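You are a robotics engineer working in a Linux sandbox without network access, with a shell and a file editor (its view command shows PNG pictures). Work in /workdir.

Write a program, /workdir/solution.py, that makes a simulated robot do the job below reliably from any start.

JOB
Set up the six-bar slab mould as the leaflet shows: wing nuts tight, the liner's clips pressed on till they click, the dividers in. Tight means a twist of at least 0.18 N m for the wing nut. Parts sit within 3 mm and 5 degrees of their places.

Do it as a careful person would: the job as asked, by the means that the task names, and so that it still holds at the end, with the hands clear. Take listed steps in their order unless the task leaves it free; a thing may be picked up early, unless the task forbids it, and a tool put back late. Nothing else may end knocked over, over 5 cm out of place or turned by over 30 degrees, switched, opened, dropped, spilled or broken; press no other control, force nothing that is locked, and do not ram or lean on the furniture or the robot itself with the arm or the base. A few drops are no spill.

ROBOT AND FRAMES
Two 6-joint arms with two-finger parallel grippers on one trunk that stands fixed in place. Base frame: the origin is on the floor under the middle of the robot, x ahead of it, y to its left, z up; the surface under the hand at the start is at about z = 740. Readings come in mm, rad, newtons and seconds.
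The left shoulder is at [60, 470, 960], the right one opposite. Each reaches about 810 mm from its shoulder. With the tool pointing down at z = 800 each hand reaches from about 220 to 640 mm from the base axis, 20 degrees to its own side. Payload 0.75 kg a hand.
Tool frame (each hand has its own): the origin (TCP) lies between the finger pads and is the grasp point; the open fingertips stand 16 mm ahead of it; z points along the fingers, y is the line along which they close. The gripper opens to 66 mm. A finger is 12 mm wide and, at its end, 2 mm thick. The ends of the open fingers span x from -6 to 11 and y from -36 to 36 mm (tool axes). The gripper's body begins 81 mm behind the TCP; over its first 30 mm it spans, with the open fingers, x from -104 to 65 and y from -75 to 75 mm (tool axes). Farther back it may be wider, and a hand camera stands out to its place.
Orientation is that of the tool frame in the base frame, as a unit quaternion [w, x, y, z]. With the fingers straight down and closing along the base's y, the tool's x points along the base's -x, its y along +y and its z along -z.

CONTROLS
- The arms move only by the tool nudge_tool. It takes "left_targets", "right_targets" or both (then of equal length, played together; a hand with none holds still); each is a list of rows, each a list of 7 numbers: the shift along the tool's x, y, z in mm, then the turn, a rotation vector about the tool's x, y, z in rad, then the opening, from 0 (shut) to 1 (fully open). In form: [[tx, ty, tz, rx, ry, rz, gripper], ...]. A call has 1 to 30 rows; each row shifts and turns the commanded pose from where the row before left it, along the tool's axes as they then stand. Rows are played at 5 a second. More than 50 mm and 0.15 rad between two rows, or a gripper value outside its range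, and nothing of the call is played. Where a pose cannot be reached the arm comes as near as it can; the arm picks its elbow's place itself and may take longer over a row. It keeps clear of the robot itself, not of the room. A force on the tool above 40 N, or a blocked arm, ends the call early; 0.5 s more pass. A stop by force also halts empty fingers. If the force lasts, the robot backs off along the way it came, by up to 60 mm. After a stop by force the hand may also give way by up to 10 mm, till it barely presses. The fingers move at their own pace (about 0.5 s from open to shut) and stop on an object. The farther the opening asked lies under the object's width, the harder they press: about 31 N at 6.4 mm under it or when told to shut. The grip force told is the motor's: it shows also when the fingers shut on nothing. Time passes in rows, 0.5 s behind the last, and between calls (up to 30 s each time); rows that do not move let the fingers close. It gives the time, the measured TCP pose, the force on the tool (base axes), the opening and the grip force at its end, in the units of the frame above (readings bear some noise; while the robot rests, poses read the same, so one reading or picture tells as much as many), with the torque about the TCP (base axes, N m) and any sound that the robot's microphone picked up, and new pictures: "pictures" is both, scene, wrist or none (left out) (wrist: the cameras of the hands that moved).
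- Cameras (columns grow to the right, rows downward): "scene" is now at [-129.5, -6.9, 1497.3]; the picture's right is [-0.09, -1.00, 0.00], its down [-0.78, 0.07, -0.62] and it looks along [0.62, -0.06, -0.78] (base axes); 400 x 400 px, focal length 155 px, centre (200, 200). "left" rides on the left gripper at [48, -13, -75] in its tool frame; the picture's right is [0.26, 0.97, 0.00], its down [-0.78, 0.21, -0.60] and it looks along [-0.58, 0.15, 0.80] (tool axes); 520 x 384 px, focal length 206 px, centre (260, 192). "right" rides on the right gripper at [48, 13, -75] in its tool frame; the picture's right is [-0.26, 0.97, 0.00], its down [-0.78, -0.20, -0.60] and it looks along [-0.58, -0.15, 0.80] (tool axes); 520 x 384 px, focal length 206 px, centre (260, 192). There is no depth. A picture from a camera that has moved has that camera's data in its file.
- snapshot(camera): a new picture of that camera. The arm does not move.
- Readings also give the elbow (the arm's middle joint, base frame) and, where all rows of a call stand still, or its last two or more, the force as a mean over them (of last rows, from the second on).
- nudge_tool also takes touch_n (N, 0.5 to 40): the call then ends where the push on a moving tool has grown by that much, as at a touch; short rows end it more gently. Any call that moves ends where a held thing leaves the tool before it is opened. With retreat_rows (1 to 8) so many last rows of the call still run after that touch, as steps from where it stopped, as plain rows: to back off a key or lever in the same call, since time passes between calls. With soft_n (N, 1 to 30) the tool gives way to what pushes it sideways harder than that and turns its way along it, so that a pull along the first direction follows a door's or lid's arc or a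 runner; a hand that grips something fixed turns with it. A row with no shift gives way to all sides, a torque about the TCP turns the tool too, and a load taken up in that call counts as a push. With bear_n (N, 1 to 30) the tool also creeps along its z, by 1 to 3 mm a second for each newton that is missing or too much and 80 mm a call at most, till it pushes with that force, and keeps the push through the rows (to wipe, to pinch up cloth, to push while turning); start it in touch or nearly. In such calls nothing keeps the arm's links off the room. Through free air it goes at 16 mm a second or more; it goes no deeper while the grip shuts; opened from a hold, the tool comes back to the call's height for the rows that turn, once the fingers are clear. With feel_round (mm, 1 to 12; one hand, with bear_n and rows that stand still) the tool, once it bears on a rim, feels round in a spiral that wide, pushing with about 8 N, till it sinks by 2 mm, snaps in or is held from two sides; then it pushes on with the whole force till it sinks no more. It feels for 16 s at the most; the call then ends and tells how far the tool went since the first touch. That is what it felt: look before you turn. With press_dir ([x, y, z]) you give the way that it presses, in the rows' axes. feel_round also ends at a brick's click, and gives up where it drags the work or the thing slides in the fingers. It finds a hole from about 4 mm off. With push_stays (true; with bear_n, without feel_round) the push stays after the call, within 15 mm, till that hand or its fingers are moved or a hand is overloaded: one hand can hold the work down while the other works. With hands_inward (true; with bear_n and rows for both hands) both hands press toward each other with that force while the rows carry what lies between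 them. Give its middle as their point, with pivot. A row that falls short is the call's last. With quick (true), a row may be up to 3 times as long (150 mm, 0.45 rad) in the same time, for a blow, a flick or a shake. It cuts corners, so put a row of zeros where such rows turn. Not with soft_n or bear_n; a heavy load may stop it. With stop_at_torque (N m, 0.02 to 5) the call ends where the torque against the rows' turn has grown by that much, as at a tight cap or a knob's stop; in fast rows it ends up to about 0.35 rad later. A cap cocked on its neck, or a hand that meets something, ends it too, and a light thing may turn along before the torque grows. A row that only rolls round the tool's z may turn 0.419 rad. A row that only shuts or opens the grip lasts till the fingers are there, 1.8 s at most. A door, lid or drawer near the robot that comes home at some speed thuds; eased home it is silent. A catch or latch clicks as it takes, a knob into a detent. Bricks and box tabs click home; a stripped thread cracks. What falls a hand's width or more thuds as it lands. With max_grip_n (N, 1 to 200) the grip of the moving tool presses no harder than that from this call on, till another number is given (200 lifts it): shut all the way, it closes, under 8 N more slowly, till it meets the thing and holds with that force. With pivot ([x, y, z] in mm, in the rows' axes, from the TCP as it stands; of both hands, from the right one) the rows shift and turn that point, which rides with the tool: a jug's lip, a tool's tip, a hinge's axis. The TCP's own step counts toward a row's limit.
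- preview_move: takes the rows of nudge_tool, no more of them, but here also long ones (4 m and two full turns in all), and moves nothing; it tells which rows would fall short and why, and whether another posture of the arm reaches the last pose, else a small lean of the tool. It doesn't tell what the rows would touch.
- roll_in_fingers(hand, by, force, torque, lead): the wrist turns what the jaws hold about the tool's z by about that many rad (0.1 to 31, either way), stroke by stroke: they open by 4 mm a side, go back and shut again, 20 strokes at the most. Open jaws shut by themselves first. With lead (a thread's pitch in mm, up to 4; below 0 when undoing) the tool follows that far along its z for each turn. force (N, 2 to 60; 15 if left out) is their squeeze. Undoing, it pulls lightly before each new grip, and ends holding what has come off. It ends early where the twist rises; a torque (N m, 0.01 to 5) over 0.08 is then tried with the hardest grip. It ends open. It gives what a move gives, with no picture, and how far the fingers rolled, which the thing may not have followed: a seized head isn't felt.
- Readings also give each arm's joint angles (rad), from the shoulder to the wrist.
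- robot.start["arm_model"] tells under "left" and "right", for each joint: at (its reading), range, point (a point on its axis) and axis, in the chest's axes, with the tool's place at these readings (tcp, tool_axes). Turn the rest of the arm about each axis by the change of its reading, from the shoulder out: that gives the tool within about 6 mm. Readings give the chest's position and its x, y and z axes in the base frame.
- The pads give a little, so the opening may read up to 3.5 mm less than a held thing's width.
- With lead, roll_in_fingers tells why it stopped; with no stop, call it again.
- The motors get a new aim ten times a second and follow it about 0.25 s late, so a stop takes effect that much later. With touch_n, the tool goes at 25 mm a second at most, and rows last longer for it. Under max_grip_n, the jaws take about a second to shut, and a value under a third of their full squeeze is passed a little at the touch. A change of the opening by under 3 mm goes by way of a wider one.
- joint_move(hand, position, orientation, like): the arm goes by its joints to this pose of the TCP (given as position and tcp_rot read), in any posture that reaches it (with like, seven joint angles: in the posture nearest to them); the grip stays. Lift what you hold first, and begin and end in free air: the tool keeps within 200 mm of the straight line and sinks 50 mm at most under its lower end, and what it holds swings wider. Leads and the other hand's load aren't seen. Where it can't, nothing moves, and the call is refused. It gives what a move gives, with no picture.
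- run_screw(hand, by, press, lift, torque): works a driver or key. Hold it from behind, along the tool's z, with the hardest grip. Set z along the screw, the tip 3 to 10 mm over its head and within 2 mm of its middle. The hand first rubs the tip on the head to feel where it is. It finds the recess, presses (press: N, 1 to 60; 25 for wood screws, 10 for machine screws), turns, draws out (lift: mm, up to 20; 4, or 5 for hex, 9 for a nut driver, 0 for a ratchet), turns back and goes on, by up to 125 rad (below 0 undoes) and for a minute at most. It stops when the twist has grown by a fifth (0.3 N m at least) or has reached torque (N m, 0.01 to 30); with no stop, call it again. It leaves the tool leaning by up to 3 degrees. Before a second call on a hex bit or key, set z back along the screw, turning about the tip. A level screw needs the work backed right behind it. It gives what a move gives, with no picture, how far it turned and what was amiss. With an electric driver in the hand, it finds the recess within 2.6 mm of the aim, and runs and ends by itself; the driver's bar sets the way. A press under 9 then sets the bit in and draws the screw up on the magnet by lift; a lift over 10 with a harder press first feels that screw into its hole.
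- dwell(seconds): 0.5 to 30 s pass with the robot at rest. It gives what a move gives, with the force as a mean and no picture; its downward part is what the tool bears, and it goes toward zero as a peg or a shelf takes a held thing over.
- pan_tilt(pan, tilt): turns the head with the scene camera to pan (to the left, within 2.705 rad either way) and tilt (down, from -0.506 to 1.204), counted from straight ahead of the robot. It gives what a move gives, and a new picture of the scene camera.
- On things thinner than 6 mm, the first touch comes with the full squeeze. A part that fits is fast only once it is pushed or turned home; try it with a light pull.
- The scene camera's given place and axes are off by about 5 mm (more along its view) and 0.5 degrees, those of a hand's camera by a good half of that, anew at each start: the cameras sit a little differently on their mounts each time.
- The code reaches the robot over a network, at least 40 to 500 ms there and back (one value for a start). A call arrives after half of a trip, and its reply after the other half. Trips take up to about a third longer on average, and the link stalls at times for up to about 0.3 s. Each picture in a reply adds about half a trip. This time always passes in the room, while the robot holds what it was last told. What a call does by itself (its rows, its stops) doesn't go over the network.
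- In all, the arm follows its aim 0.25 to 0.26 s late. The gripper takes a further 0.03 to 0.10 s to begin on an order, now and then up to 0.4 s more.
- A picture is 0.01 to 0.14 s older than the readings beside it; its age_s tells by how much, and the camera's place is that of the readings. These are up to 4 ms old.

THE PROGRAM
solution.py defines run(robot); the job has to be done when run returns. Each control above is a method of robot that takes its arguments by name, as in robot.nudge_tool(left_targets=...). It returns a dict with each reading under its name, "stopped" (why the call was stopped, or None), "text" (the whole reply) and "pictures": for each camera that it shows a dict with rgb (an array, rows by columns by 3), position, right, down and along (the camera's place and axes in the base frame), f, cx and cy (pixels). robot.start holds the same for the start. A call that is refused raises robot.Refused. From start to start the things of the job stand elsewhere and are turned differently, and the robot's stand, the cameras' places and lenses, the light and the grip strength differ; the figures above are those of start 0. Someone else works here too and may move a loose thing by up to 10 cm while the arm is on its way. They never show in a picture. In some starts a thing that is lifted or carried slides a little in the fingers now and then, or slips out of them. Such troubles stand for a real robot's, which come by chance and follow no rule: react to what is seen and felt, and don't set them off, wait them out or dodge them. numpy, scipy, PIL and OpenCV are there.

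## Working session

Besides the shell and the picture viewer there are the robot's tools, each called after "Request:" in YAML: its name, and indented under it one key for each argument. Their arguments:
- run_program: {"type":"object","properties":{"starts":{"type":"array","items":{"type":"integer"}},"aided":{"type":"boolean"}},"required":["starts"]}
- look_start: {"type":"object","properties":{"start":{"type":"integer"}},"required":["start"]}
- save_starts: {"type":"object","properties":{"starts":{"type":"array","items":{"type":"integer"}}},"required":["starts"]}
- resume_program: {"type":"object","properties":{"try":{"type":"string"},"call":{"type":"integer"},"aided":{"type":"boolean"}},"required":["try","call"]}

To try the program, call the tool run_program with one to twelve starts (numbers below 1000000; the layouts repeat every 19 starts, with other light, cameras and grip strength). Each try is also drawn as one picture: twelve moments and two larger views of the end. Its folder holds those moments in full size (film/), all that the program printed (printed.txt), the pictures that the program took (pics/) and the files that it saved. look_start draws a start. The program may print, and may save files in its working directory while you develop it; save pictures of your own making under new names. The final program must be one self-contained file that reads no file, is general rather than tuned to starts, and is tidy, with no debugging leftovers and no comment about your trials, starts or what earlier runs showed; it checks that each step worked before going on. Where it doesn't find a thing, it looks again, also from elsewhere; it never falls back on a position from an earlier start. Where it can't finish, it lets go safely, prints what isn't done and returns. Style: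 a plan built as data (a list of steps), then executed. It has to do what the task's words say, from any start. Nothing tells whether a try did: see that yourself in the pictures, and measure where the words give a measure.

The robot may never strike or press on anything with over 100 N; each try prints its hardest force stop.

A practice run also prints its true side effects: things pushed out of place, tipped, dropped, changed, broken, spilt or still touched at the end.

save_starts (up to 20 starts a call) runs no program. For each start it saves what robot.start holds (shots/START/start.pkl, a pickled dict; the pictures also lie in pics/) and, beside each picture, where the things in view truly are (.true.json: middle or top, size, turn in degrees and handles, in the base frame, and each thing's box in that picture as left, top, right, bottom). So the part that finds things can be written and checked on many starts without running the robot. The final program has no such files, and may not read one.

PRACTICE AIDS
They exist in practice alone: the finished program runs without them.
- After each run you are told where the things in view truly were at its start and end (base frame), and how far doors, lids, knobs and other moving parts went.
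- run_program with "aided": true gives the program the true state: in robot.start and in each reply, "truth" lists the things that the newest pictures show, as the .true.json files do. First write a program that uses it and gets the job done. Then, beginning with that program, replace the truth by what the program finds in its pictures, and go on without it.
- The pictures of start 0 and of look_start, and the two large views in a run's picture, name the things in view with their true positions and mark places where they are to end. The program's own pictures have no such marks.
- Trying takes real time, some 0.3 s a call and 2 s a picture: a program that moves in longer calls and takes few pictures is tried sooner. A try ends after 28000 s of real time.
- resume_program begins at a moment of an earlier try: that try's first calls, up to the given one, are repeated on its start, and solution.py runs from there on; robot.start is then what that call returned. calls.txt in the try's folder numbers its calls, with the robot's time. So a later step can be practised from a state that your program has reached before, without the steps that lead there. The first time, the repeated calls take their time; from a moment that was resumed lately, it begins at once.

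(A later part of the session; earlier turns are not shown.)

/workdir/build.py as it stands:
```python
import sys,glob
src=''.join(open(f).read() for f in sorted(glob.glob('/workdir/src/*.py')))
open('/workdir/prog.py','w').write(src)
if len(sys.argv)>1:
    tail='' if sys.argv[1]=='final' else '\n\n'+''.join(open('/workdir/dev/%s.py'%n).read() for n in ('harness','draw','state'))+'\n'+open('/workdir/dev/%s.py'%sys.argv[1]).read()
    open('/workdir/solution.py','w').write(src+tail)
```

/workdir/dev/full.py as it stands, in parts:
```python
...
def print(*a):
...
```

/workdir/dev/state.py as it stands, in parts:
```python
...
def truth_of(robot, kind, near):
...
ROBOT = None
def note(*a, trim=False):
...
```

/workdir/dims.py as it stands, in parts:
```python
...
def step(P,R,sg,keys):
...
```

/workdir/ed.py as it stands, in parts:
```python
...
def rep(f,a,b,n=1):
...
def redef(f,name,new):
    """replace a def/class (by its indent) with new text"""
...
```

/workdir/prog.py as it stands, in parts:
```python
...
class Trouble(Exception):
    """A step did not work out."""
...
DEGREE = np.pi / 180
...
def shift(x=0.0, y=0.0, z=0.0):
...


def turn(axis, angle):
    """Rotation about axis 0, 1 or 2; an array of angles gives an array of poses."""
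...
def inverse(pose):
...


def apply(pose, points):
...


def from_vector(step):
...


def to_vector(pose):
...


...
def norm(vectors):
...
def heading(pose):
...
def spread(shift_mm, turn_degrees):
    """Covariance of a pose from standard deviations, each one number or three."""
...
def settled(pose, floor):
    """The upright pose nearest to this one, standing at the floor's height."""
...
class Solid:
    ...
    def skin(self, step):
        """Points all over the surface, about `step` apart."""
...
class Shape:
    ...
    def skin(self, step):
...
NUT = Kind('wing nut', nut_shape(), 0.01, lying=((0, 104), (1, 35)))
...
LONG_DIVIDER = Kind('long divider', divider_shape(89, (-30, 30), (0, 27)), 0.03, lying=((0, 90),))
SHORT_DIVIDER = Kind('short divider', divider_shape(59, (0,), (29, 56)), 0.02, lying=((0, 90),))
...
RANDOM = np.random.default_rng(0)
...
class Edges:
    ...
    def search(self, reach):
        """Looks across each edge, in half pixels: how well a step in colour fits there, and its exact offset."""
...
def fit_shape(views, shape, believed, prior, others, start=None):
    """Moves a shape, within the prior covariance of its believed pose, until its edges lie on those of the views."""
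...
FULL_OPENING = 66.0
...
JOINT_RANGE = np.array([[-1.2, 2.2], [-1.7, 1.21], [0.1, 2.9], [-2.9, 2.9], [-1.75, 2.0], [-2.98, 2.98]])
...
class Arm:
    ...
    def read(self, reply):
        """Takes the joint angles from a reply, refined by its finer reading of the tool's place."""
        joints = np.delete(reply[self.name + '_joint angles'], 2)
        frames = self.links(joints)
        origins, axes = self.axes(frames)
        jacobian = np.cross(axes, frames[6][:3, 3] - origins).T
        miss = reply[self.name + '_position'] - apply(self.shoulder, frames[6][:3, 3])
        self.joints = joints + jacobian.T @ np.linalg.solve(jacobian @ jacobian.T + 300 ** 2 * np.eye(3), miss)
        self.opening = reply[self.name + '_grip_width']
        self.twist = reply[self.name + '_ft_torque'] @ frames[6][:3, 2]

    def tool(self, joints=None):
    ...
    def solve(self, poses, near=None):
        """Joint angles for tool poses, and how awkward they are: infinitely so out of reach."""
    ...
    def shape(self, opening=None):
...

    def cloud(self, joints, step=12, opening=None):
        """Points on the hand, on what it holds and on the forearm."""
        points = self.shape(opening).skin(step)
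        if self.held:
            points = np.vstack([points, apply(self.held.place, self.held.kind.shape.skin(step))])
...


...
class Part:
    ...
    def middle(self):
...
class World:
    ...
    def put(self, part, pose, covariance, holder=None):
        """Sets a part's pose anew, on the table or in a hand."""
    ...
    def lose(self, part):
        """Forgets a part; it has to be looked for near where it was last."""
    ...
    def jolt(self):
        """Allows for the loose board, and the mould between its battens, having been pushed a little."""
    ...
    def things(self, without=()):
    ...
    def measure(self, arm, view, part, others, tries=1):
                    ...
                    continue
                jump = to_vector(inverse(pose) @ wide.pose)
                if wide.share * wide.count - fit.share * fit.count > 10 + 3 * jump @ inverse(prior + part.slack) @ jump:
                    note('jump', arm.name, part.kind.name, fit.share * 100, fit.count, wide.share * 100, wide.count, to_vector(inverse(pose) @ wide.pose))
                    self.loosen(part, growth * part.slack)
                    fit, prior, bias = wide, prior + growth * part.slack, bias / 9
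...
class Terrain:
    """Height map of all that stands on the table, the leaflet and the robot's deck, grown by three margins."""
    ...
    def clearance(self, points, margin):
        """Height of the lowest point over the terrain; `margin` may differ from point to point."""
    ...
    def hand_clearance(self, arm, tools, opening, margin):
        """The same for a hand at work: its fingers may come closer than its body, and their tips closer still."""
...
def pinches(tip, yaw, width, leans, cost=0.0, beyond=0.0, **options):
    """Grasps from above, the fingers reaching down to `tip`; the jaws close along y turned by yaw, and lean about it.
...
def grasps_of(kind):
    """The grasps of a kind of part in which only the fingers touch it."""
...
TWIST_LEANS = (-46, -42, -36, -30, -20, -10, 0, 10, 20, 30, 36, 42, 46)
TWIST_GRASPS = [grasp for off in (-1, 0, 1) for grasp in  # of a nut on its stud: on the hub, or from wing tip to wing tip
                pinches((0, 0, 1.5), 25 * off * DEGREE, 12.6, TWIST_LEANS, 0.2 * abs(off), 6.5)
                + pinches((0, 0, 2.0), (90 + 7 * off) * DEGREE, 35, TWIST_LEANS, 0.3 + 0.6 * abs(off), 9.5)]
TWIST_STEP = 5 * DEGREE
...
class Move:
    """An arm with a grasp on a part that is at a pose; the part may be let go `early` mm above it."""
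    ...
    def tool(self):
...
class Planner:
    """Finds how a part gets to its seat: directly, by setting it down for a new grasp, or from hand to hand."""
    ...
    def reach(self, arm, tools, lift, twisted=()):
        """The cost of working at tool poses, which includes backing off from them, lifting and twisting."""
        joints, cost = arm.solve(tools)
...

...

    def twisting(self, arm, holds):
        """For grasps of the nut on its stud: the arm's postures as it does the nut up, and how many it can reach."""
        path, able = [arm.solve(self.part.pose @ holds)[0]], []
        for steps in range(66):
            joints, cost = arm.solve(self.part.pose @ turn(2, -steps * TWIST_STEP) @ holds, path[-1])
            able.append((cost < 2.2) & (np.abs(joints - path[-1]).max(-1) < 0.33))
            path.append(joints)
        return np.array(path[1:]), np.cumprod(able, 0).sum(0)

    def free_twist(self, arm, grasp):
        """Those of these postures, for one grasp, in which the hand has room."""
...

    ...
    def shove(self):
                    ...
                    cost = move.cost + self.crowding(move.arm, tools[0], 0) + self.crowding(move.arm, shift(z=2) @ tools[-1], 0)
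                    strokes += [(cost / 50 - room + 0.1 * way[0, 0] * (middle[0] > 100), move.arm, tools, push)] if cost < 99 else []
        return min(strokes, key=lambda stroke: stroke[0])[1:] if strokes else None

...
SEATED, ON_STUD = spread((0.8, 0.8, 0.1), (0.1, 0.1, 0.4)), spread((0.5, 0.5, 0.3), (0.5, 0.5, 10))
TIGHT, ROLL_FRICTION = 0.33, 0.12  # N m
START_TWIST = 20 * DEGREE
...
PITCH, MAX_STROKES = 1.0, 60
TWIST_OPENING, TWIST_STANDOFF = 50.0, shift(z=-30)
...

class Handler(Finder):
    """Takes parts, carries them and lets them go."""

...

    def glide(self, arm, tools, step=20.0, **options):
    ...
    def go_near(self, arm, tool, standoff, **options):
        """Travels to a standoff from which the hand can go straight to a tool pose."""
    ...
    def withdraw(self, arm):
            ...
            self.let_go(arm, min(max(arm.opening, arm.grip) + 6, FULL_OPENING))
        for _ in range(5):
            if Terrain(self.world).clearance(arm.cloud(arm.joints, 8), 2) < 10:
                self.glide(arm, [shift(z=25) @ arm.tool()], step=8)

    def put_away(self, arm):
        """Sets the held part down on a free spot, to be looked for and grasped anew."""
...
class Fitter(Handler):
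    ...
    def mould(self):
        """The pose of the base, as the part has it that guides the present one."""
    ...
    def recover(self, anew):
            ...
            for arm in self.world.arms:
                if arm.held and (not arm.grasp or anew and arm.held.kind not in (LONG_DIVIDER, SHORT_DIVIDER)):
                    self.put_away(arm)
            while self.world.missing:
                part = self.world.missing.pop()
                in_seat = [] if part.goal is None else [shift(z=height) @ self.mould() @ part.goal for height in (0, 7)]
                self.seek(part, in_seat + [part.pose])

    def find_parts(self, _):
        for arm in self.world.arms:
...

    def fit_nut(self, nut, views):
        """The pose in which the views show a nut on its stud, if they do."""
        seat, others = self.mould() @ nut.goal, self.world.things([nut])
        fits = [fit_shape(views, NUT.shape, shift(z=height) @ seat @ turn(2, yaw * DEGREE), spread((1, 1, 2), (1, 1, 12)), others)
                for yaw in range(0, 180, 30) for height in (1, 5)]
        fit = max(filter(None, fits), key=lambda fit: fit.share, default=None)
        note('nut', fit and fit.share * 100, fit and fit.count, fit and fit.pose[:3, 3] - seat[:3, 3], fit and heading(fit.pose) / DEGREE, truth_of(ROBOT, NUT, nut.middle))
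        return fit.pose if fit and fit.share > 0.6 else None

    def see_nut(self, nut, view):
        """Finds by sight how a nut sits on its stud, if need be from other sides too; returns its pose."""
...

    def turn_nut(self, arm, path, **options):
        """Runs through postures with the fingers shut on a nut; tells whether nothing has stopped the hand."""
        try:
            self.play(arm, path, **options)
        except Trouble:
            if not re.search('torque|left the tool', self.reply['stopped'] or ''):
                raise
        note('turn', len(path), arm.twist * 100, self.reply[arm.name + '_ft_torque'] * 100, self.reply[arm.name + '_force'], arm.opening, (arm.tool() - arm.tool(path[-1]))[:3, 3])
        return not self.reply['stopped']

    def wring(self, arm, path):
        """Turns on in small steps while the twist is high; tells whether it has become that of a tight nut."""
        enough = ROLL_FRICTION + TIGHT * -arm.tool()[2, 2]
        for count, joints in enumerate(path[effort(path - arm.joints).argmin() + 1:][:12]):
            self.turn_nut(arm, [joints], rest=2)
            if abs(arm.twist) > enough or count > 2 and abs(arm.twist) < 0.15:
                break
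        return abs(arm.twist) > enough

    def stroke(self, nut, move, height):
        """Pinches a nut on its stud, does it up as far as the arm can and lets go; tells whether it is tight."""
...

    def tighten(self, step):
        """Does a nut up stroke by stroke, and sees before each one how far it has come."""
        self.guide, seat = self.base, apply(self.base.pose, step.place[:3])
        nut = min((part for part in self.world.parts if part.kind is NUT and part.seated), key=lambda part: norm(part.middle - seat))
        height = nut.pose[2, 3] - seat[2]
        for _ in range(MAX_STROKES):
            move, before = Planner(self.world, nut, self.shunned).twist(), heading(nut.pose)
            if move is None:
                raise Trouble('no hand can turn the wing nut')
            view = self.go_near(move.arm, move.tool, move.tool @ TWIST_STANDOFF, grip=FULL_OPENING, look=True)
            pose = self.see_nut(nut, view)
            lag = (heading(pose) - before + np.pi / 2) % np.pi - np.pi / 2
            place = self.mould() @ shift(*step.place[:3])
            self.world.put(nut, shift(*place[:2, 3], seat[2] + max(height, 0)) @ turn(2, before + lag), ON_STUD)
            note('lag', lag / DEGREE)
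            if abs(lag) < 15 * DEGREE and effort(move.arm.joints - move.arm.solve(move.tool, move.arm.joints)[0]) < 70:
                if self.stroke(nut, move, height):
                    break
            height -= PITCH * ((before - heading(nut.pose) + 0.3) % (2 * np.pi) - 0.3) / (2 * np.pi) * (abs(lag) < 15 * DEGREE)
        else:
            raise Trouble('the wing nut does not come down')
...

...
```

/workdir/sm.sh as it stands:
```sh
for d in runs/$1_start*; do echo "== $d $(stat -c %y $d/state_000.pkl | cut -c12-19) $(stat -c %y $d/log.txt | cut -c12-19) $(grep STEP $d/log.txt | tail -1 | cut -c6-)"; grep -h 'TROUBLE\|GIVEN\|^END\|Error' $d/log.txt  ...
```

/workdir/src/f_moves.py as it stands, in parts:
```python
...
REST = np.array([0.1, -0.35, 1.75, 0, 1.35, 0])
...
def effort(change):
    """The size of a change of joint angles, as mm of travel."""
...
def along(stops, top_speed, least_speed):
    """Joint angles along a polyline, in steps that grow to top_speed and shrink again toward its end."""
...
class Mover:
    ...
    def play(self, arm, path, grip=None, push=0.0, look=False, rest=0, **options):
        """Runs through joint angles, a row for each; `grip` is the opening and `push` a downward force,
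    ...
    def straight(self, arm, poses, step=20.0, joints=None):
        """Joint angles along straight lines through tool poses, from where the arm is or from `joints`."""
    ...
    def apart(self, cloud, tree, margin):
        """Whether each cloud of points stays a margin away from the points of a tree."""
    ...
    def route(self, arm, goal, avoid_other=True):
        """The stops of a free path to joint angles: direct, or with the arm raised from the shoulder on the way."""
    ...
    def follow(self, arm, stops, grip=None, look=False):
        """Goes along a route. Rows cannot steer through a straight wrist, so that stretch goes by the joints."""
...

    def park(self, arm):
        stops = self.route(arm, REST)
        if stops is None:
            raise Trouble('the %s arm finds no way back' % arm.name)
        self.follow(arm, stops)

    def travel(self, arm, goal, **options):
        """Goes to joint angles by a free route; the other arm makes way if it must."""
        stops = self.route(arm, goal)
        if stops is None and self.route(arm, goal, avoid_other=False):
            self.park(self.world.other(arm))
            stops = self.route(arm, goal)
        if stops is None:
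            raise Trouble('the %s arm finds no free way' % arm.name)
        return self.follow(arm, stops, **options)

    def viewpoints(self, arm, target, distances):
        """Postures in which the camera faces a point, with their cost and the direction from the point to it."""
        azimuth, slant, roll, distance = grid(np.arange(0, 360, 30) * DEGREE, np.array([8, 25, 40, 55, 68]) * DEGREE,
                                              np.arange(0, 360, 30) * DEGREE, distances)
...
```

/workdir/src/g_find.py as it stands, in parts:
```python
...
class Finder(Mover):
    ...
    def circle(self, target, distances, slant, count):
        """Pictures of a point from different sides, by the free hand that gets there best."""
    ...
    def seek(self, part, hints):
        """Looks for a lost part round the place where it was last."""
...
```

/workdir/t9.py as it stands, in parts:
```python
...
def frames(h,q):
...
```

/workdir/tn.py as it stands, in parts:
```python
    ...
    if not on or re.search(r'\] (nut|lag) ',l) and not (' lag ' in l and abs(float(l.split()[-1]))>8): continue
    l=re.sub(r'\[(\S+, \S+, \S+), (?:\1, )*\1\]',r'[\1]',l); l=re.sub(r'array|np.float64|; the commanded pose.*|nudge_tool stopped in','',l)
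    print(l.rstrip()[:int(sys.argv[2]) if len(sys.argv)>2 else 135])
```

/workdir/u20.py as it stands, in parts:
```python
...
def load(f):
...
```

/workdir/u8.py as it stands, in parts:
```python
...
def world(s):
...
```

```bash
cd /workdir; cp -r src src_051; cat > p5.py <<'EOF'
from ed import *
rep('d_', """        self.twist = reply[self.name + '_ft_torque'] @ frames[6][:3, 2]""", """        self.twist = reply[self.name + '_ft_torque'][2]""")
rep('d_', """    def cloud(self, joints, step=12, opening=None):""", '''    def fills_jaws(self, place):
        """Whether the held part, at this pose in the tool, is as wide between the pads as the fingers stand apart."""
        points = apply(place, self.held.kind.shape.skin(2))
        between = points[(np.abs(points[:, 0]) < 7) & (points[:, 2] < 16), 1]
        return len(between) > 0 and np.ptp(between) > self.opening - 2

    def cloud(self, joints, step=12, opening=None):''')
rep('e_', """                jump = to_vector(inverse(pose) @ wide.pose)
""", """                jump = to_vector(inverse(pose) @ wide.pose)
                if part.holder and part.kind.small and not part.holder.fills_jaws(part.place @ from_vector(jump)):
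                    continue
""")
rep('h_', """pinches((0, 0, 1.5), 25 * off * DEGREE, 12.6, TWIST_LEANS, 0.2 * abs(off), 6.5)""", """pinches((0, 0, 1.5), 25 * off * DEGREE, 12.6, TWIST_LEANS, 0.2 * abs(off), 6.5, firm=off < 0)""")
redef('h_', 'twisting', '''    def twisting(self, arm, holds):
        """For grasps of the nut on its stud: the arm's postures as it does the nut up, and how many it can reach."""
        path, able = [arm.solve(self.part.pose @ holds)[0]], []
        for steps in range(66):
            joints, cost = arm.solve(self.part.pose @ turn(2, -steps * TWIST_STEP) @ holds, path[-1])
            able.append((cost < 2.2) & (np.abs(joints - path[-1]).max(-1) < 0.33))
            path.append(joints)
        return np.array(path[1:]), np.cumprod(able, 0).sum(0)
''')
redef('h_', 'free_twist', '')
redef('h_', 'twist', '''    def twist(self, slips):
        """The best move from which a hand can do up the nut on its stud, and through how many postures it can go.
        The more often the fingers have slipped on the nut, the more a firm grasp counts."""
        holds, options = np.array([grasp.pose for grasp in TWIST_GRASPS]), []
        for arm in self.world.arms:
            paths, counts = self.twisting(arm, holds)
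            costs = 0.3 * self.reach(arm, self.part.pose @ holds, 0, [self.part.pose @ turn(2, TWIST_STEP / 2) @ holds])
            costs += effort(paths[0] - arm.joints) / 2000 + RANDOM.uniform(0, slips + 0.01, len(holds))
            for grasp, cost, path, count in zip(TWIST_GRASPS, costs, paths.swapaxes(0, 1), counts):
                if count > 3 and np.isfinite(cost):
                    cost += grasp.cost + 5 * slips * (not grasp.firm)
                    options.append((cost - 6 * np.log(count), Move(arm, grasp, self.part.pose, cost), path[:count]))
        least, best = np.inf, (None, 0)
        for bound, move, path in sorted(options, key=lambda option: option[0]):
            if bound < least:
                tools = shift(z=2) @ move.arm.tool(path)
                count = np.cumprod(self.terrain.hand_clearance(move.arm, tools, move.grasp.opening, 1) > 0).sum()
                if count > 3 and move.cost - 6 * np.log(count) < least:
                    least, best = move.cost - 6 * np.log(count), (move, count)
        return best
''')
rep('i_', "TIGHT, ROLL_FRICTION = 0.33, 0.12  # N m", "FREE_RUNNING, TIGHT, AMPLE = 0.2, 0.36, 0.5  # twists in N m as they read, with up to 0.17 of the joints' friction")
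redef('i_', 'fit_nut', '''    def fit_nut(self, nut, views):
        """The best fit of a nut on its stud."""
        seat, others = self.mould() @ nut.goal, self.world.things([nut])
        fits = [fit_shape(views, NUT.shape, shift(z=height) @ seat @ turn(2, yaw * DEGREE), spread((1, 1, 2), (1, 1, 12)), others)
                for yaw in range(0, 180, 30) for height in (1, 5)]
        fit = max(filter(None, fits), key=lambda fit: fit.share, default=None)
        note('nut', fit and fit.share * 100, fit and fit.count, fit and fit.pose[:3, 3] - seat[:3, 3], fit and heading(fit.pose) / DEGREE, truth_of(ROBOT, NUT, nut.middle))
        return fit
''')
redef('i_', 'see_nut', '''    def see_nut(self, nut):
        """Finds from several sides how a nut sits on its stud; returns its pose."""
        views = []
        for slant in (55, 30):
            views += self.circle(nut.middle, (130, 170), slant, 2)
            fit = self.fit_nut(nut, views)
            if fit and fit.share > 0.58:
                return fit.pose
        self.world.lose(nut)
        raise Trouble('the wing nut does not show on its stud')

    def face_nut(self, nut, height, slips):
        """Brings open fingers before a nut on its stud, and sees how far it lags behind where it was left.
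        Returns the move, the postures that do it up from there and the lag."""
        lag = 0.0
        for seen in (False, True):
            move, count = Planner(self.world, nut).twist(slips)
            if move is None:
                raise Trouble('no hand can turn the wing nut')
            view = self.go_near(move.arm, move.tool, move.tool @ TWIST_STANDOFF, grip=FULL_OPENING, look=True)
            fit, expected = None if seen else self.fit_nut(nut, [view]), heading(move.pose)
            agrees = seen or fit and fit.share > 0.5 and abs(within_half_turn(heading(fit.pose) - expected)) < 8 * DEGREE
            if not agrees:
                lag = within_half_turn(heading(fit.pose if fit and fit.share > 0.6 else self.see_nut(nut)) - expected)
                note('lag', lag / DEGREE)
            place = shift(*apply(self.mould(), nut.goal[:3, 3]) + max(height, 0) * Z)
            self.world.put(nut, place @ turn(2, expected if agrees else expected + lag), ON_STUD)
            if agrees:
                return move, Planner(self.world, nut).twisting(move.arm, move.grasp.pose)[0][:count], lag
''')
redef('i_', 'turn_nut', '''    def turn_nut(self, arm, path, **options):
        """Runs through postures with the fingers shut on a nut; tells whether nothing has stopped the hand."""
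        try:
            self.play(arm, path, **options)
        except Trouble:
            if not re.search('torque|left the tool', self.reply['stopped'] or ''):
                raise
        note('turn', len(path), self.reply[arm.name + '_ft_torque'], self.reply[arm.name + '_force'], arm.opening, (arm.tool() - arm.tool(path[-1]))[:3, 3])
        return not self.reply['stopped']
''')
redef('i_', 'wring', '''    def wring(self, arm, path):
        """Turns on in small steps while the nut resists; returns the highest twist."""
        twists = []
        for joints in path[min(effort(path - arm.joints).argmin() + 1, len(path) - 1):][:10]:
            self.turn_nut(arm, [joints], rest=2)
            twists.append(arm.twist)
            if twists[-1] > AMPLE or len(twists) > 3 and twists[-1] < FREE_RUNNING:
                break
        return max(twists)
''')
redef('i_', 'stroke', '''    def stroke(self, nut, move, path, height):
        """Pinches a nut on its stud, does it up along a path and lets go; returns the angle and the highest twist."""
        arm, grasp, angle, twist = move.arm, move.grasp, 0.0, 0.0
        way_in = self.straight(arm, [nut.pose @ grasp.pose], 10)
        self.play(arm, way_in + [None] * 3, grip=[TWIST_OPENING] * (len(way_in) + 1) + [0, 0])
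        note('stroke', arm.name, float(height), grasp.width, grasp.firm, arm.opening, 'lean', np.degrees(np.arccos(-arm.tool()[2, 2])), len(path) * 5 - 5, to_vector(inverse(arm.tool()) @ nut.pose @ grasp.pose)[:3], truth_of(ROBOT, NUT, nut.middle))
        if abs(arm.opening + 1 - grasp.width) < 4:
            fast = int(np.clip((height - 0.5) / PITCH * 2 * np.pi / TWIST_STEP, 0, len(path) - 1))
            rows = np.r_[np.arange(fast, 0, -3)[::-1], np.arange(fast + 1, len(path))].astype(int)
            if not self.turn_nut(arm, path[rows], stop_at_torque=0.25) or arm.twist > FREE_RUNNING:
                twist = self.wring(arm, path)
            angle = TWIST_STEP * effort(path - arm.joints).argmin()
            nut.place = nut.place @ turn(2, -angle)
        self.turn_nut(arm, [arm.joints, None], grip=[0, TWIST_OPENING])
        self.glide(arm, [arm.tool() @ TWIST_STANDOFF], grip=TWIST_OPENING)
        self.world.jolt()
        return angle, twist
''')
redef('i_', 'tighten', '''    def tighten(self, step):
        """Does a nut up stroke by stroke, till it resists with the twist of a tight one and is seen to be down."""
        self.guide, seat = self.base, apply(self.base.pose, step.place[:3])
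        nut = min((part for part in self.world.parts if part.kind is NUT and part.seated), key=lambda part: norm(part.middle - seat))
        height, slips = nut.pose[2, 3] - seat[2], 0
        for _ in range(MAX_STROKES):
            move, path, lag = self.face_nut(nut, height, slips)
            angle, twist = self.stroke(nut, move, path, height)
            if twist > TIGHT:
                break
            height -= PITCH * (angle - lag) / (2 * np.pi)
            slips = slips + 1 if twist > FREE_RUNNING or not angle else slips / 2
        else:
            raise Trouble('the wing nut does not get tight')
        pose = self.see_nut(nut)
        self.world.put(nut, settled(pose, np.clip(pose[2, 3], seat[2], seat[2] + 6)), ON_STUD)
        if pose[2, 3] > seat[2] + 3:
            raise Trouble('the wing nut is not down yet')
        return nut
''')
rep('i_', '''class Handler(Finder):''', '''def within_half_turn(angle):
    """The smallest turn that makes a wing nut look as this one does."""
    return (angle + np.pi / 2) % np.pi - np.pi / 2


class Handler(Finder):''')
EOF
cat ed.py; python3 p5.py; grep -n 'def twisting' -A16 src/h_*.py | head -30; grep -n 'RANDOM' src/*.py | head -3
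```

```text
import re
def rep(f,a,b,n=1):
    p='/workdir/'+f if '/' in f else [g for g in __import__('glob').glob('/workdir/src/'+f+'*.py')][0]
    s=open(p).read(); assert s.count(a)>=1,('missing',a[:80]); assert n!=1 or s.count(a)==1,('many',a[:80]); open(p,'w').write(s.replace(a,b))
def redef(f,name,new):
    """replace a def/class (by its indent) with new text"""
    p='/workdir/'+f if '/' in f else [g for g in __import__('glob').glob('/workdir/src/'+f+'*.py')][0]
    L=open(p).read().split('\n'); I=[i for i,l in enumerate(L) if re.match(r'\s*(def|class) '+name+r'\b',l)]; assert len(I)==1,(name,I)
    i=I[0]; ind=len(L[i])-len(L[i].lstrip()); j=i+1
    while j<len(L) and (not L[j].strip() or len(L[j])-len(L[j].lstrip())>ind): j+=1
    while not L[j-1].strip(): j-=1
    if not new.strip():
        while j<len(L) and not L[j].strip(): j+=1
    L[i:j]=new.strip('\n').split('\n') if new.strip() else []; open(p,'w').write('\n'.join(L))
def add(f,new):
    p='/workdir/'+f if '/' in f else [g for g in __import__('glob').glob('/workdir/src/'+f+'*.py')][0]
    open(p,'a').write(new)
250:    def twisting(self, arm, holds):
251-        """For grasps of the nut on its stud: the arm's postures as it does the nut up, and how many it can reach."""
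252-        path, able = [arm.solve(self.part.pose @ holds)[0]], []
253-        for steps in range(66):
254-            joints, cost = arm.solve(self.part.pose @ turn(2, -steps * TWIST_STEP) @ holds, path[-1])
255-            able.append((cost < 2.2) & (np.abs(joints - path[-1]).max(-1) < 0.33))
256-            path.append(joints)
257-        return np.array(path[1:]), np.cumprod(able, 0).sum(0)
258-
259-    def twist(self, slips):
260-        """The best move from which a hand can do up the nut on its stud, and through how many postures it can go.
261-        The more often the fingers have slipped on the nut, the more a firm grasp counts."""
262-        holds, options = np.array([grasp.pose for grasp in TWIST_GRASPS]), []
263-        for arm in self.world.arms:
264-            paths, counts = self.twisting(arm, holds)
265-            costs = 0.3 * self.reach(arm, self.part.pose @ holds, 0, [self.part.pose @ turn(2, TWIST_STEP / 2) @ holds])
266-            costs += effort(paths[0] - arm.joints) / 2000 + RANDOM.uniform(0, slips + 0.01, len(holds))
src/c_vision.py:5:RANDOM = np.random.default_rng(0)
src/c_vision.py:186:        steps = np.vstack([steps, np.repeat(steps, brood, 0) + RANDOM.standard_normal((len(steps) * brood, 6)) @ scatter.T])
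src/c_vision.py:231:    starts = [None] + [believed @ from_vector(step) for step in RANDOM.multivariate_normal(np.zeros(6), prior, tries - 1)]
```

```bash
cd /workdir; python3 - <<'EOF'
from ed import *
rep('i_', """                return move, Planner(self.world, nut).twisting(move.arm, move.grasp.pose)[0][:count], lag
""", """                tools = nut.pose @ turn(2, -TWIST_STEP * np.arange(count)) @ move.grasp.pose
                return move, np.array(self.straight(move.arm, tools)[-count:]), lag
""")
EOF
sh sm.sh 050 | cut -c1-150; grep -l 'no free way\|no way back' runs/04*/log.txt runs/05*/log.txt
```

```text
== runs/050_start38 12:51:30 13:17:49 start the far left wing nut [580 1471s cpu 259 mem 411]
      1 tighten the far left wing nut: the wing nut does not come down
      1 tighten the far left wing nut: the wing nut does not show on its stud
      1 start the far left wing nut: the thread of the wing nut does not catch
      1 start the far left wing nut: the right arm finds no way back
      1 GIVEN UP start the far left wing nut
== runs/050_start39 12:51:27 13:24:49 press on the near right clip [787 1772s cpu 210 mem 416]
      1 put on the near long wall: the left arm finds no free way
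      1 tighten the far left wing nut: the wing nut is not down yet
      1 tighten the far left wing nut: the left arm was stopped: stopped in row 2 (left hand): the held thing left the tool; the commanded pose is now
== runs/050_start41 12:51:27 12:59:18 put in the left end wall [149 364s cpu 94 mem 411]
      1 put on the near long wall: the fingers do not get round the long wall
      1 put in the right end wall: the end wall slipped out of the fingers
      3 put in the left end wall: the left arm finds no free way
      1 GIVEN UP put in the left end wall
== runs/050_start42 12:51:28 13:22:59 check the mould [759 1534s cpu 281 mem 417]
      1 press on the near left clip: the clip does not go all the way down
      1 END The mould is set up.
== runs/050_start45 12:51:57 13:10:53 start the far left wing nut [422 940s cpu 173 mem 416]
      1 start the far left wing nut: the thread of the wing nut does not catch
      1 tighten the far left wing nut: the wing nut does not show on its stud
      1 start the far left wing nut: the left arm was stopped: stopped in row 6 (left hand): the force on the tool passed its limit at 40 N (the readi
      1 GIVEN UP start the far left wing nut
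== runs/050_start48 12:52:00 13:21:49 start the far left wing nut [817 1691s cpu 238 mem 413]
      1 put in the right end wall: the end wall slipped out of the fingers
      2 tighten the far left wing nut: the wing nut does not come down
      1 tighten the far left wing nut: the wing nut does not show on its stud
      1 start the far left wing nut: the wing nut slipped out of the fingers
      1 start the far left wing nut: the wing nut is not where it was
      1 GIVEN UP start the far left wing nut
runs/041_start20/log.txt
runs/042_start22/log.txt
runs/043_start45/log.txt
runs/044_start38/log.txt
runs/044_start43/log.txt
runs/044_start45/log.txt
runs/044_start49/log.txt
runs/050_start38/log.txt
runs/050_start39/log.txt
runs/050_start41/log.txt
```

```bash
cd /workdir; grep -B7 -A6 'no free way\|no way back' runs/050_start39/log.txt runs/050_start38/log.txt | sed 's/np.float64//g; s/array//g; s/^runs.050_//' | cut -c1-190; ls runs/050_start39/*.pkl | head -5; cat u20.py
```

```text
start39/log.txt-  [50 158s] depth [[ 0.5 -0.3 62.9] [-1. -0.3 62.1]] 0
start39/log.txt-  [53 161s] depth [[ 0.1 -0.6 54.7] [-0.9 -0.6 53.5]] 0
start39/log.txt-  [54 164s] down [[ 0.1 -0.4 54.3] [-0.9 -0.4 53. ]]
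start39/log.txt-  [59 168s] left at [[ 0.4 -0.3 -0.6] [ 1.7 -0.3 0. ]] 0 (([114.,   0.,  45.]), -90.0, 180)
start39/log.txt-STEP put on the near long wall [59 168s cpu 47 mem 416]
start39/log.txt-  [63 181s] took long wall [0. 0.] left w 18 17.5 True lean 30.2 [-1.6 0.3 0.4]
start39/log.txt-  [64 182s] approach left early 0.0 lean 30.0 cost 2.3
start39/log.txt:TROUBLE put on the near long wall: the left arm finds no free way
start39/log.txt-STEP put on the near long wall [70 195s cpu 53 mem 416]
start39/log.txt-  [70 195s] approach left early 0.0 lean 30.0 cost 2.3
start39/log.txt-  [73 209s] watcher 2
start39/log.txt-  [75 210s] jump right long wall 72.2 156 89.7 158 [ 1.17 0.77 0.67 0.01 -0.01 0. ]
start39/log.txt-  [77 213s] align [0.4 0.6 0.4] [1.1 0.7 0.5] 0
start39/log.txt-  [80 217s] depth [[-0.6 1. 59.8] [-0. 1. 59.6]] 0
--
start38/log.txt-  [564 1436s] pull 19.8 85.9 [ 2.4 -0.8 20.7]
start38/log.txt-  [566 1438s] align [-0.7 -0.2 0.6] [0.8 0.3 0.8] 0
start38/log.txt-  [569 1446s] pull 21.9 85.4 [ 3.1 -2. 22.3]
start38/log.txt-  [571 1449s] align [-0.2 0.8 -1.2] [0.2 0.8 1.3] 1
start38/log.txt-  [574 1457s] pull 21.3 84.4 [ 2.4 -0.6 20.7]
start38/log.txt-TROUBLE start the far left wing nut: the thread of the wing nut does not catch
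start38/log.txt-STEP start the far left wing nut [580 1471s cpu 258 mem 411]
start38/log.txt:TROUBLE start the far left wing nut: the right arm finds no way back
start38/log.txt-STEP start the far left wing nut [580 1471s cpu 259 mem 411]
start38/log.txt-GIVEN UP start the far left wing nut
runs/050_start39/plays.pkl
runs/050_start39/state_000.pkl
runs/050_start39/state_029.pkl
runs/050_start39/state_059.pkl
runs/050_start39/state_070.pkl
from dv import *
exec(open('/workdir/dev/state.py').read().split('import glob')[0])
def load(f):
    world,calls,name,_=U(open('/workdir/runs/'+f,'rb')).load(); ft=Fitter.__new__(Fitter); ft.world=world; ft.eyes=[]; ft.shunned=[]
    ft.base=ft.guide=next(p for p in world.parts if p.kind is BASE); return ft,next(s for s in PLAN if s.name==name)
if __name__=='__main__':
    f,st=load('044_start38/state_303.pkl'); arm=f.world.arms[0]; nut=[p for p in f.world.parts if p.kind is NUT and p.seated][-1]
    low=f.fork(arm,apply(f.base.pose,st.place[:3]),.49,3)[0]
    for yaw in range(0,180,30):
        r=astride(arm,low,turn(2,yaw*DEGREE),-20); print(yaw,r,heading(arm.tool(rolled(arm,low,[r])[0]))/DEGREE)
```

```bash
cd /workdir; cat > p6.py <<'EOF'
from ed import *
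redef('f_', 'route', '''    def route(self, arm, goal, avoid_other=True, detours=0):
        """The stops of a free path to joint angles: direct, with the arm raised from the shoulder on the way,
        or by one of so many random detours."""
        terrain, other = Terrain(self.world), self.world.other(arm)
        tree, up = cKDTree(other.cloud(other.joints)), -np.eye(6)[1]
        lifts = sorted(product((0, 0.1, 0.22, 0.4, 0.6), repeat=2), key=sum)
        ways = [[arm.joints + first * up] * (first > 0) + [goal + last * up] * (last > 0) for first, last in lifts]
        ways += [list(np.clip([arm.joints + aside, goal + 0.3 * up], *JOINT_RANGE.T))
                 for aside in RANDOM.uniform(-0.4, 0.4, (detours, 6)) * (1, 1, 1, 0, 0, 0)]
        for (margin, gap), way in product(((2, 40), (1, 18)), ways):
            stops = [arm.joints] + way + [goal]
            clouds = arm.cloud(along(stops, 14, 14), 8)
            ends = np.minimum(np.arange(len(clouds)), np.arange(len(clouds))[::-1]) < 2
            if (terrain.clearance(clouds, np.where(ends, 0, margin)[:, None]) > 0).all() and (
                    not avoid_other or self.apart(clouds[~ends, ::3], tree, gap).all()
                    and self.apart(clouds[ends, ::3], tree, 10).all()):
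                return stops
        return None

    def rise(self, arm):
        """Lifts a hand, with what it holds, till it is clear of the things below."""
        for _ in range(5):
            if Terrain(self.world).clearance(arm.cloud(arm.joints, 8), 2) < 10:
                self.play(arm, self.straight(arm, [shift(z=25) @ arm.tool()], 8))
''')
redef('f_', 'park', '''    def park(self, arm):
        stops = self.route(arm, REST)
        if stops is None:
            self.rise(arm)
            stops = self.route(arm, REST, detours=40)
        if stops is None:
            raise Trouble('the %s arm finds no way back' % arm.name)
        self.follow(arm, stops)
''')
redef('f_', 'travel', '''    def travel(self, arm, goal, **options):
        """Goes to joint angles by a free route; the other arm makes way if it must."""
        stops = self.route(arm, goal)
        if stops is None:
            if not self.route(arm, goal, avoid_other=False):
                self.rise(arm)
            if not self.route(arm, goal) and self.route(arm, goal, avoid_other=False):
                self.park(self.world.other(arm))
            stops = self.route(arm, goal, detours=40)
        if stops is None:
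            raise Trouble('the %s arm finds no free way' % arm.name)
        return self.follow(arm, stops, **options)
''')
rep('i_', """        for _ in range(5):
            if Terrain(self.world).clearance(arm.cloud(arm.joints, 8), 2) < 10:
                self.glide(arm, [shift(z=25) @ arm.tool()], step=8)
""", """        self.rise(arm)
""")
rep('i_', """(LONG_DIVIDER, SHORT_DIVIDER)):
                    self.put_away(arm)""", """(LONG_DIVIDER, SHORT_DIVIDER)):
                    self.shunned.append(arm.grasp)
                    self.put_away(arm)""")
rep('h_', """strokes += [(cost / 50 - room + 0.1 * way[0, 0] * (middle[0] > 100), move.arm, tools, push)] if cost < 99 else []""",
 """cost = cost / 50 - room + 0.1 * way[0, 0] * (middle[0] > 100) + RANDOM.uniform(0, 0.05)
                    strokes += [(cost, move.arm, tools, push)] if np.isfinite(cost) else []""")
rep('i_', """            while self.world.missing:
                part = self.world.missing.pop()
""", """            while self.world.missing:
                part = self.world.missing[-1]
""")
rep('i_', """                self.seek(part, in_seat + [part.pose])
""", """                self.seek(part, in_seat + [part.pose])
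                self.world.missing.pop()
""")
EOF
python3 p6.py; echo "{None:{'cap':2100,'give':3}}" > skip.txt; python3 build.py full; export OMP_NUM_THREADS=1; cat > t20.py <<'EOF'
from u20 import *
import time
f,st=load('051_start49/'+sorted(__import__('os').listdir('runs/051_start49'))[-1]) if 0 else (None,None)
import glob
for s in sorted(glob.glob('runs/051_start49/state*.pkl')):
    f,st=load(s[5:]); print(s,st.name)
    if st.name.startswith('tighten'):
        nut=[p for p in f.world.parts if p.kind is NUT and p.seated][-1]
        for sl in (0,1):
            t=time.time(); m,c=Planner(f.world,nut).twist(sl); print(m.arm.name,m.grasp.width,m.grasp.firm,c,time.time()-t)
        arm=m.arm; arm.held=nut; arm.opening=11.4
        g=grasps_of(NUT)[8]; pl=inverse(g.pose)
        print([arm.fills_jaws(pl@shift(*d)) for d in ((0,0,0),(2.8,0,3),(3.2,0,-8.6),(0,0,-4),(0,0,-6),(6,0,0),(9,0,0),(13,0,0))])
        arm.held=None
        t=time.time(); print(f.route(arm,REST+[0,1.2,0,0,0,0],detours=40), time.time()-t)
EOF
python3 t20.py
```

```text
runs/051_start49/state_000.pkl find the parts
runs/051_start49/state_029.pkl put on the far long wall
runs/051_start49/state_062.pkl start the far left wing nut
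runs/051_start49/state_080.pkl tighten the far left wing nut
left 35 True 27 1.8817048072814941
left 35 True 27 0.060524940490722656
[np.True_, np.True_, np.False_, np.True_, np.True_, np.True_, np.True_, np.False_]
None 0.774787425994873
```

Request:
run_program:
  starts: [57,58,60,64,67,66]
  aided: true

```text
start 57: the program ran to its end; ended at 2807 s after 1075 calls; force stops 0; side effects: none; picture: runs/052_start57/film.png
truly, at the start (base frame, mm): long wall middle [482.0, 115.0, 780.0], turned 0.0 degrees; end wall middle [552.0, 230.0, 780.0], turned 0.0 degrees; long wall middle [603.0, 361.0, 771.0], turned 172.0 degrees; end wall middle [552.0, 290.0, 780.0], turned 0.0 degrees; small liner middle [584.0, -451.0, 780.0], turned -159.0 degrees; long divider middle [447.0, -380.0, 780.0], turned -90.0 degrees; short divider middle [402.0, -380.0, 780.0], turned -90.0 degrees; short divider middle [357.0, -380.0, 780.0], turned -90.0 degrees; wing nut middle [295.0, 356.0, 749.0], turned 29.0 degrees; wing nut middle [692.0, 262.0, 749.0], turned -133.0 degrees; wing nut middle [399.0, 381.0, 749.0], turned -94.0 degrees; wing nut middle [292.0, 166.0, 749.0], turned -96.0 degrees; liner clip middle [335.0, 257.0, 763.0], turned -168.0 degrees; liner clip middle [312.0, 72.0, 759.0], turned 20.0 degrees; liner clip middle [339.0, -275.0, 759.0], turned 85.0 degrees; liner clip middle [346.0, -212.0, 763.0], turned 142.0 degrees
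truly, at the end (base frame, mm): long wall middle [603.0, -86.0, 794.0], turned 89.0 degrees; end wall middle [531.0, 16.0, 794.0], turned -1.0 degrees; long wall middle [454.0, -84.0, 794.0], turned -91.0 degrees; end wall middle [527.0, -186.0, 794.0], turned 179.0 degrees; small liner middle [586.0, -457.0, 780.0], turned -159.0 degrees; long divider middle [450.0, -383.0, 780.0], turned -91.0 degrees; short divider middle [405.0, -383.0, 780.0], turned -91.0 degrees; short divider middle [360.0, -384.0, 780.0], turned -91.0 degrees; wing nut middle [452.0, -212.0, 835.0], turned 72.0 degrees; wing nut middle [605.0, 41.0, 835.0], turned -65.0 degrees; liner clip middle [320.0, 251.0, 756.0], turned 3.0 degrees; liner clip middle [310.0, 71.0, 754.0], turned 17.0 degrees; liner clip middle [343.0, -277.0, 759.0], turned 84.0 degrees; liner clip middle [351.0, -214.0, 763.0], turned 141.0 degrees; leaflet middle [779.0, -19.0, 873.0], turned -94.0 degrees; mould base middle [528.0, -85.0, 791.0], turned -91.0 degrees
cut t=2806

start 58: the program ran to its end; ended at 2117 s after 1030 calls; force stops 0; side effects: none; picture: runs/052_start58/film.png
truly, at the start (base frame, mm): long wall middle [532.0, 165.0, 780.0], turned 0.0 degrees; end wall middle [602.0, 280.0, 780.0], turned 0.0 degrees; long wall middle [625.0, 209.0, 780.0], turned -1.0 degrees; end wall middle [602.0, 340.0, 780.0], turned 0.0 degrees; small liner middle [671.0, -388.0, 780.0], turned 113.0 degrees; long divider middle [497.0, -330.0, 780.0], turned -90.0 degrees; short divider middle [452.0, -330.0, 780.0], turned -90.0 degrees; short divider middle [407.0, -330.0, 780.0], turned -90.0 degrees; wing nut middle [344.0, 127.0, 749.0], turned 58.0 degrees; wing nut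 middle [498.0, 433.0, 749.0], turned -60.0 degrees; wing nut middle [345.0, 64.0, 749.0], turned 151.0 degrees; wing nut middle [441.0, 439.0, 749.0], turned 131.0 degrees; liner clip middle [364.0, 302.0, 759.0], turned -127.0 degrees; liner clip middle [387.0, 17.0, 759.0], turned -77.0 degrees; liner clip middle [379.0, -175.0, 759.0], turned -51.0 degrees; liner clip middle [535.0, -356.0, 763.0], turned -70.0 degrees
truly, at the end (base frame, mm): long wall middle [646.0, -30.0, 794.0], turned -90.0 degrees; end wall middle [573.0, 71.0, 794.0], turned 0.0 degrees; long wall middle [498.0, -31.0, 794.0], turned -90.0 degrees; end wall middle [571.0, -132.0, 794.0], turned 180.0 degrees; small liner middle [572.0, -30.0, 794.0], turned 90.0 degrees; long divider middle [573.0, -29.0, 795.0], turned -90.0 degrees; short divider middle [453.0, -330.0, 780.0], turned -90.0 degrees; short divider middle [573.0, 1.0, 795.0], turned 0.0 degrees; wing nut middle [498.0, 98.0, 835.0], turned 94.0 degrees; wing nut middle [498.0, -158.0, 835.0], turned -112.0 degrees; wing nut middle [646.0, -158.0, 835.0], turned -1.0 degrees; wing nut middle [646.0, 98.0, 835.0], turned -49.0 degrees; liner clip middle [644.0, 32.0, 824.0], turned 90.0 degrees; liner clip middle [501.0, 32.0, 824.0], turned -90.0 degrees; liner clip middle [643.0, -92.0, 824.0], turned -91.0 degrees; liner clip middle [500.0, -92.0, 824.0], turned 91.0 degrees
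cut t=2115

start 60: the program ran to its end; ended at 2407 s after 1102 calls; force stops 1, the hardest at 40 N; side effects: none; picture: runs/052_start60/film.png
truly, at the start (base frame, mm): long wall middle [532.0, 165.0, 780.0], turned 0.0 degrees; end wall middle [602.0, 280.0, 780.0], turned 0.0 degrees; long wall middle [653.0, 446.0, 754.0], turned -171.0 degrees; end wall middle [602.0, 340.0, 780.0], turned 0.0 degrees; small liner middle [618.0, -415.0, 780.0], turned 96.0 degrees; long divider middle [497.0, -330.0, 780.0], turned -90.0 degrees; short divider middle [452.0, -330.0, 780.0], turned -90.0 degrees; short divider middle [407.0, -330.0, 780.0], turned -90.0 degrees; wing nut middle [457.0, 315.0, 758.0], turned -119.0 degrees; wing nut middle [569.0, 308.0, 758.0], turned 6.0 degrees; wing nut middle [408.0, 347.0, 758.0], turned -41.0 degrees; wing nut middle [397.0, 95.0, 758.0], turned -157.0 degrees; liner clip middle [480.0, 222.0, 763.0], turned -135.0 degrees; liner clip middle [358.0, 41.0, 754.0], turned -174.0 degrees; liner clip middle [417.0, -107.0, 763.0], turned -41.0 degrees; liner clip middle [364.0, -246.0, 759.0], turned 64.0 degrees
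truly, at the end (base frame, mm): long wall middle [651.0, -35.0, 794.0], turned -91.0 degrees; end wall middle [579.0, 67.0, 794.0], turned -1.0 degrees; long wall middle [502.0, -33.0, 794.0], turned 89.0 degrees; end wall middle [576.0, -135.0, 794.0], turned 179.0 degrees; small liner middle [619.0, -419.0, 780.0], turned 95.0 degrees; long divider middle [499.0, -334.0, 780.0], turned -90.0 degrees; short divider middle [454.0, -334.0, 780.0], turned -90.0 degrees; short divider middle [409.0, -333.0, 780.0], turned -91.0 degrees; wing nut middle [653.0, 92.0, 835.0], turned 120.0 degrees; wing nut middle [500.0, -161.0, 835.0], turned 156.0 degrees; liner clip middle [486.0, 218.0, 763.0], turned -135.0 degrees; liner clip middle [358.0, 41.0, 754.0], turned -174.0 degrees; liner clip middle [421.0, -110.0, 763.0], turned -41.0 degrees; liner clip middle [366.0, -247.0, 759.0], turned 62.0 degrees; slab mould board middle [536.0, -34.0, 755.0], turned -90.0 degrees; mould base middle [576.0, -35.0, 791.0], turned -91.0 degrees
cut t=2407

start 64: the program ran to its end; ended at 2114 s after 1025 calls; force stops 0; side effects: none; picture: runs/052_start64/film.png
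truly, at the start (base frame, mm): long wall middle [532.0, 215.0, 780.0], turned 0.0 degrees; end wall middle [602.0, 330.0, 780.0], turned 0.0 degrees; long wall middle [532.0, 270.0, 780.0], turned 0.0 degrees; end wall middle [602.0, 390.0, 780.0], turned 0.0 degrees; small liner middle [677.0, -330.0, 780.0], turned -134.0 degrees; long divider middle [497.0, -280.0, 780.0], turned -90.0 degrees; short divider middle [452.0, -280.0, 780.0], turned -90.0 degrees; short divider middle [407.0, -280.0, 780.0], turned -90.0 degrees; wing nut middle [356.0, 376.0, 749.0], turned 91.0 degrees; wing nut middle [544.0, 424.0, 758.0], turned 147.0 degrees; wing nut middle [586.0, 525.0, 749.0], turned -141.0 degrees; wing nut middle [644.0, 430.0, 758.0], turned -169.0 degrees; liner clip middle [354.0, 109.0, 754.0], turned 10.0 degrees; liner clip middle [366.0, -118.0, 759.0], turned -90.0 degrees; liner clip middle [355.0, -232.0, 754.0], turned 7.0 degrees; liner clip middle [438.0, 140.0, 763.0], turned -3.0 degrees
truly, at the end (base frame, mm): long wall middle [645.0, 20.0, 794.0], turned -90.0 degrees; end wall middle [572.0, 122.0, 794.0], turned 0.0 degrees; long wall middle [498.0, 21.0, 794.0], turned -90.0 degrees; end wall middle [571.0, -82.0, 794.0], turned 0.0 degrees; small liner middle [572.0, 21.0, 794.0], turned -90.0 degrees; long divider middle [572.0, 22.0, 795.0], turned -90.0 degrees; short divider middle [571.0, -8.0, 795.0], turned 0.0 degrees; short divider middle [571.0, 51.0, 795.0], turned -180.0 degrees; wing nut middle [647.0, 147.0, 835.0], turned -59.0 degrees; wing nut middle [499.0, 148.0, 835.0], turned 10.0 degrees; wing nut middle [645.0, -109.0, 835.0], turned 16.0 degrees; wing nut middle [497.0, -108.0, 835.0], turned -20.0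 degrees; liner clip middle [643.0, -41.0, 824.0], turned -90.0 degrees; liner clip middle [500.0, -41.0, 824.0], turned 90.0 degrees; liner clip middle [643.0, 83.0, 824.0], turned -90.0 degrees; liner clip middle [500.0, 83.0, 824.0], turned -89.0 degrees
cut t=2113

start 67: the program ran to its end; ended at 2437 s after 955 calls; force stops 0; side effects: none; picture: runs/052_start67/film.png
truly, at the start (base frame, mm): long wall middle [532.0, 215.0, 780.0], turned 0.0 degrees; end wall middle [602.0, 330.0, 780.0], turned 0.0 degrees; long wall middle [532.0, 270.0, 780.0], turned 0.0 degrees; end wall middle [602.0, 390.0, 780.0], turned 0.0 degrees; small liner middle [597.0, -315.0, 780.0], turned -105.0 degrees; long divider middle [497.0, -280.0, 780.0], turned -90.0 degrees; short divider middle [452.0, -280.0, 780.0], turned -90.0 degrees; short divider middle [407.0, -280.0, 780.0], turned -90.0 degrees; wing nut middle [479.0, 403.0, 758.0], turned 84.0 degrees; wing nut middle [638.0, 486.0, 749.0], turned -70.0 degrees; wing nut middle [428.0, 469.0, 746.0], turned -176.0 degrees; liner clip middle [399.0, -83.0, 763.0], turned -38.0 degrees; liner clip middle [356.0, -147.0, 754.0], turned -96.0 degrees; liner clip middle [415.0, -163.0, 763.0], turned 92.0 degrees; liner clip middle [355.0, -284.0, 754.0], turned 107.0 degrees; slab mould board middle [532.0, 20.0, 755.0], turned -90.0 degrees
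truly, at the end (base frame, mm): long wall middle [647.0, 23.0, 794.0], turned -90.0 degrees; end wall middle [573.0, 123.0, 794.0], turned 1.0 degrees; long wall middle [499.0, 22.0, 794.0], turned -90.0 degrees; end wall middle [573.0, -79.0, 794.0], turned 1.0 degrees; small liner middle [599.0, -314.0, 780.0], turned -105.0 degrees; long divider middle [499.0, -279.0, 780.0], turned -90.0 degrees; short divider middle [454.0, -279.0, 780.0], turned -90.0 degrees; short divider middle [409.0, -279.0, 780.0], turned -90.0 degrees; wing nut middle [498.0, 149.0, 835.0], turned -128.0 degrees; wing nut middle [646.0, 150.0, 835.0], turned -52.0 degrees; wing nut middle [649.0, -106.0, 835.0], turned -169.0 degrees; liner clip middle [401.0, -82.0, 763.0], turned -38.0 degrees; liner clip middle [356.0, -147.0, 754.0], turned -96.0 degrees; liner clip middle [417.0, -162.0, 763.0], turned 92.0 degrees; liner clip middle [355.0, -284.0, 754.0], turned 107.0 degrees; mould base middle [573.0, 22.0, 791.0], turned -89.0 degrees
cut t=2437

start 66: the program ran to its end; ended at 1640 s after 761 calls; force stops 0; side effects: none; picture: runs/052_start66/film.png
truly, at the start (base frame, mm): long wall middle [482.0, 215.0, 780.0], turned 0.0 degrees; end wall middle [552.0, 330.0, 780.0], turned 0.0 degrees; long wall middle [482.0, 270.0, 780.0], turned 0.0 degrees; end wall middle [552.0, 390.0, 780.0], turned 0.0 degrees; small liner middle [539.0, -241.0, 780.0], turned -88.0 degrees; long divider middle [447.0, -280.0, 780.0], turned -90.0 degrees; short divider middle [402.0, -280.0, 780.0], turned -90.0 degrees; short divider middle [357.0, -280.0, 780.0], turned -90.0 degrees; wing nut middle [439.0, 374.0, 758.0], turned -45.0 degrees; wing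 nut middle [399.0, 167.0, 758.0], turned 90.0 degrees; wing nut middle [585.0, 499.0, 749.0], turned 57.0 degrees; liner clip middle [309.0, 149.0, 754.0], turned -75.0 degrees; liner clip middle [315.0, 53.0, 759.0], turned 165.0 degrees; liner clip middle [370.0, -43.0, 763.0], turned -92.0 degrees; liner clip middle [314.0, -94.0, 754.0], turned -177.0 degrees; slab mould board middle [482.0, 20.0, 755.0], turned -90.0 degrees
truly, at the end (base frame, mm): long wall middle [446.0, 19.0, 794.0], turned -90.0 degrees; end wall middle [521.0, 121.0, 794.0], turned 0.0 degrees; long wall middle [595.0, 19.0, 794.0], turned -90.0 degrees; end wall middle [520.0, -82.0, 794.0], turned 180.0 degrees; small liner middle [520.0, 20.0, 794.0], turned -90.0 degrees; long divider middle [447.0, -280.0, 780.0], turned -90.0 degrees; short divider middle [402.0, -280.0, 780.0], turned -90.0 degrees; short divider middle [357.0, -280.0, 780.0], turned -90.0 degrees; wing nut middle [447.0, 148.0, 835.0], turned -74.0 degrees; wing nut middle [447.0, -108.0, 835.0], turned -87.0 degrees; wing nut middle [595.0, -109.0, 835.0], turned 3.0 degrees; liner clip middle [449.0, 82.0, 824.0], turned -90.0 degrees; liner clip middle [449.0, -42.0, 824.0], turned -89.0 degrees; liner clip middle [592.0, -42.0, 824.0], turned 89.0 degrees; mould base middle [521.0, 20.0, 791.0], turned -90.0 degrees; slab mould board middle [482.0, 20.0, 755.0], turned -90.0 degrees
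gave up put in the long divider
cut t=1639
```

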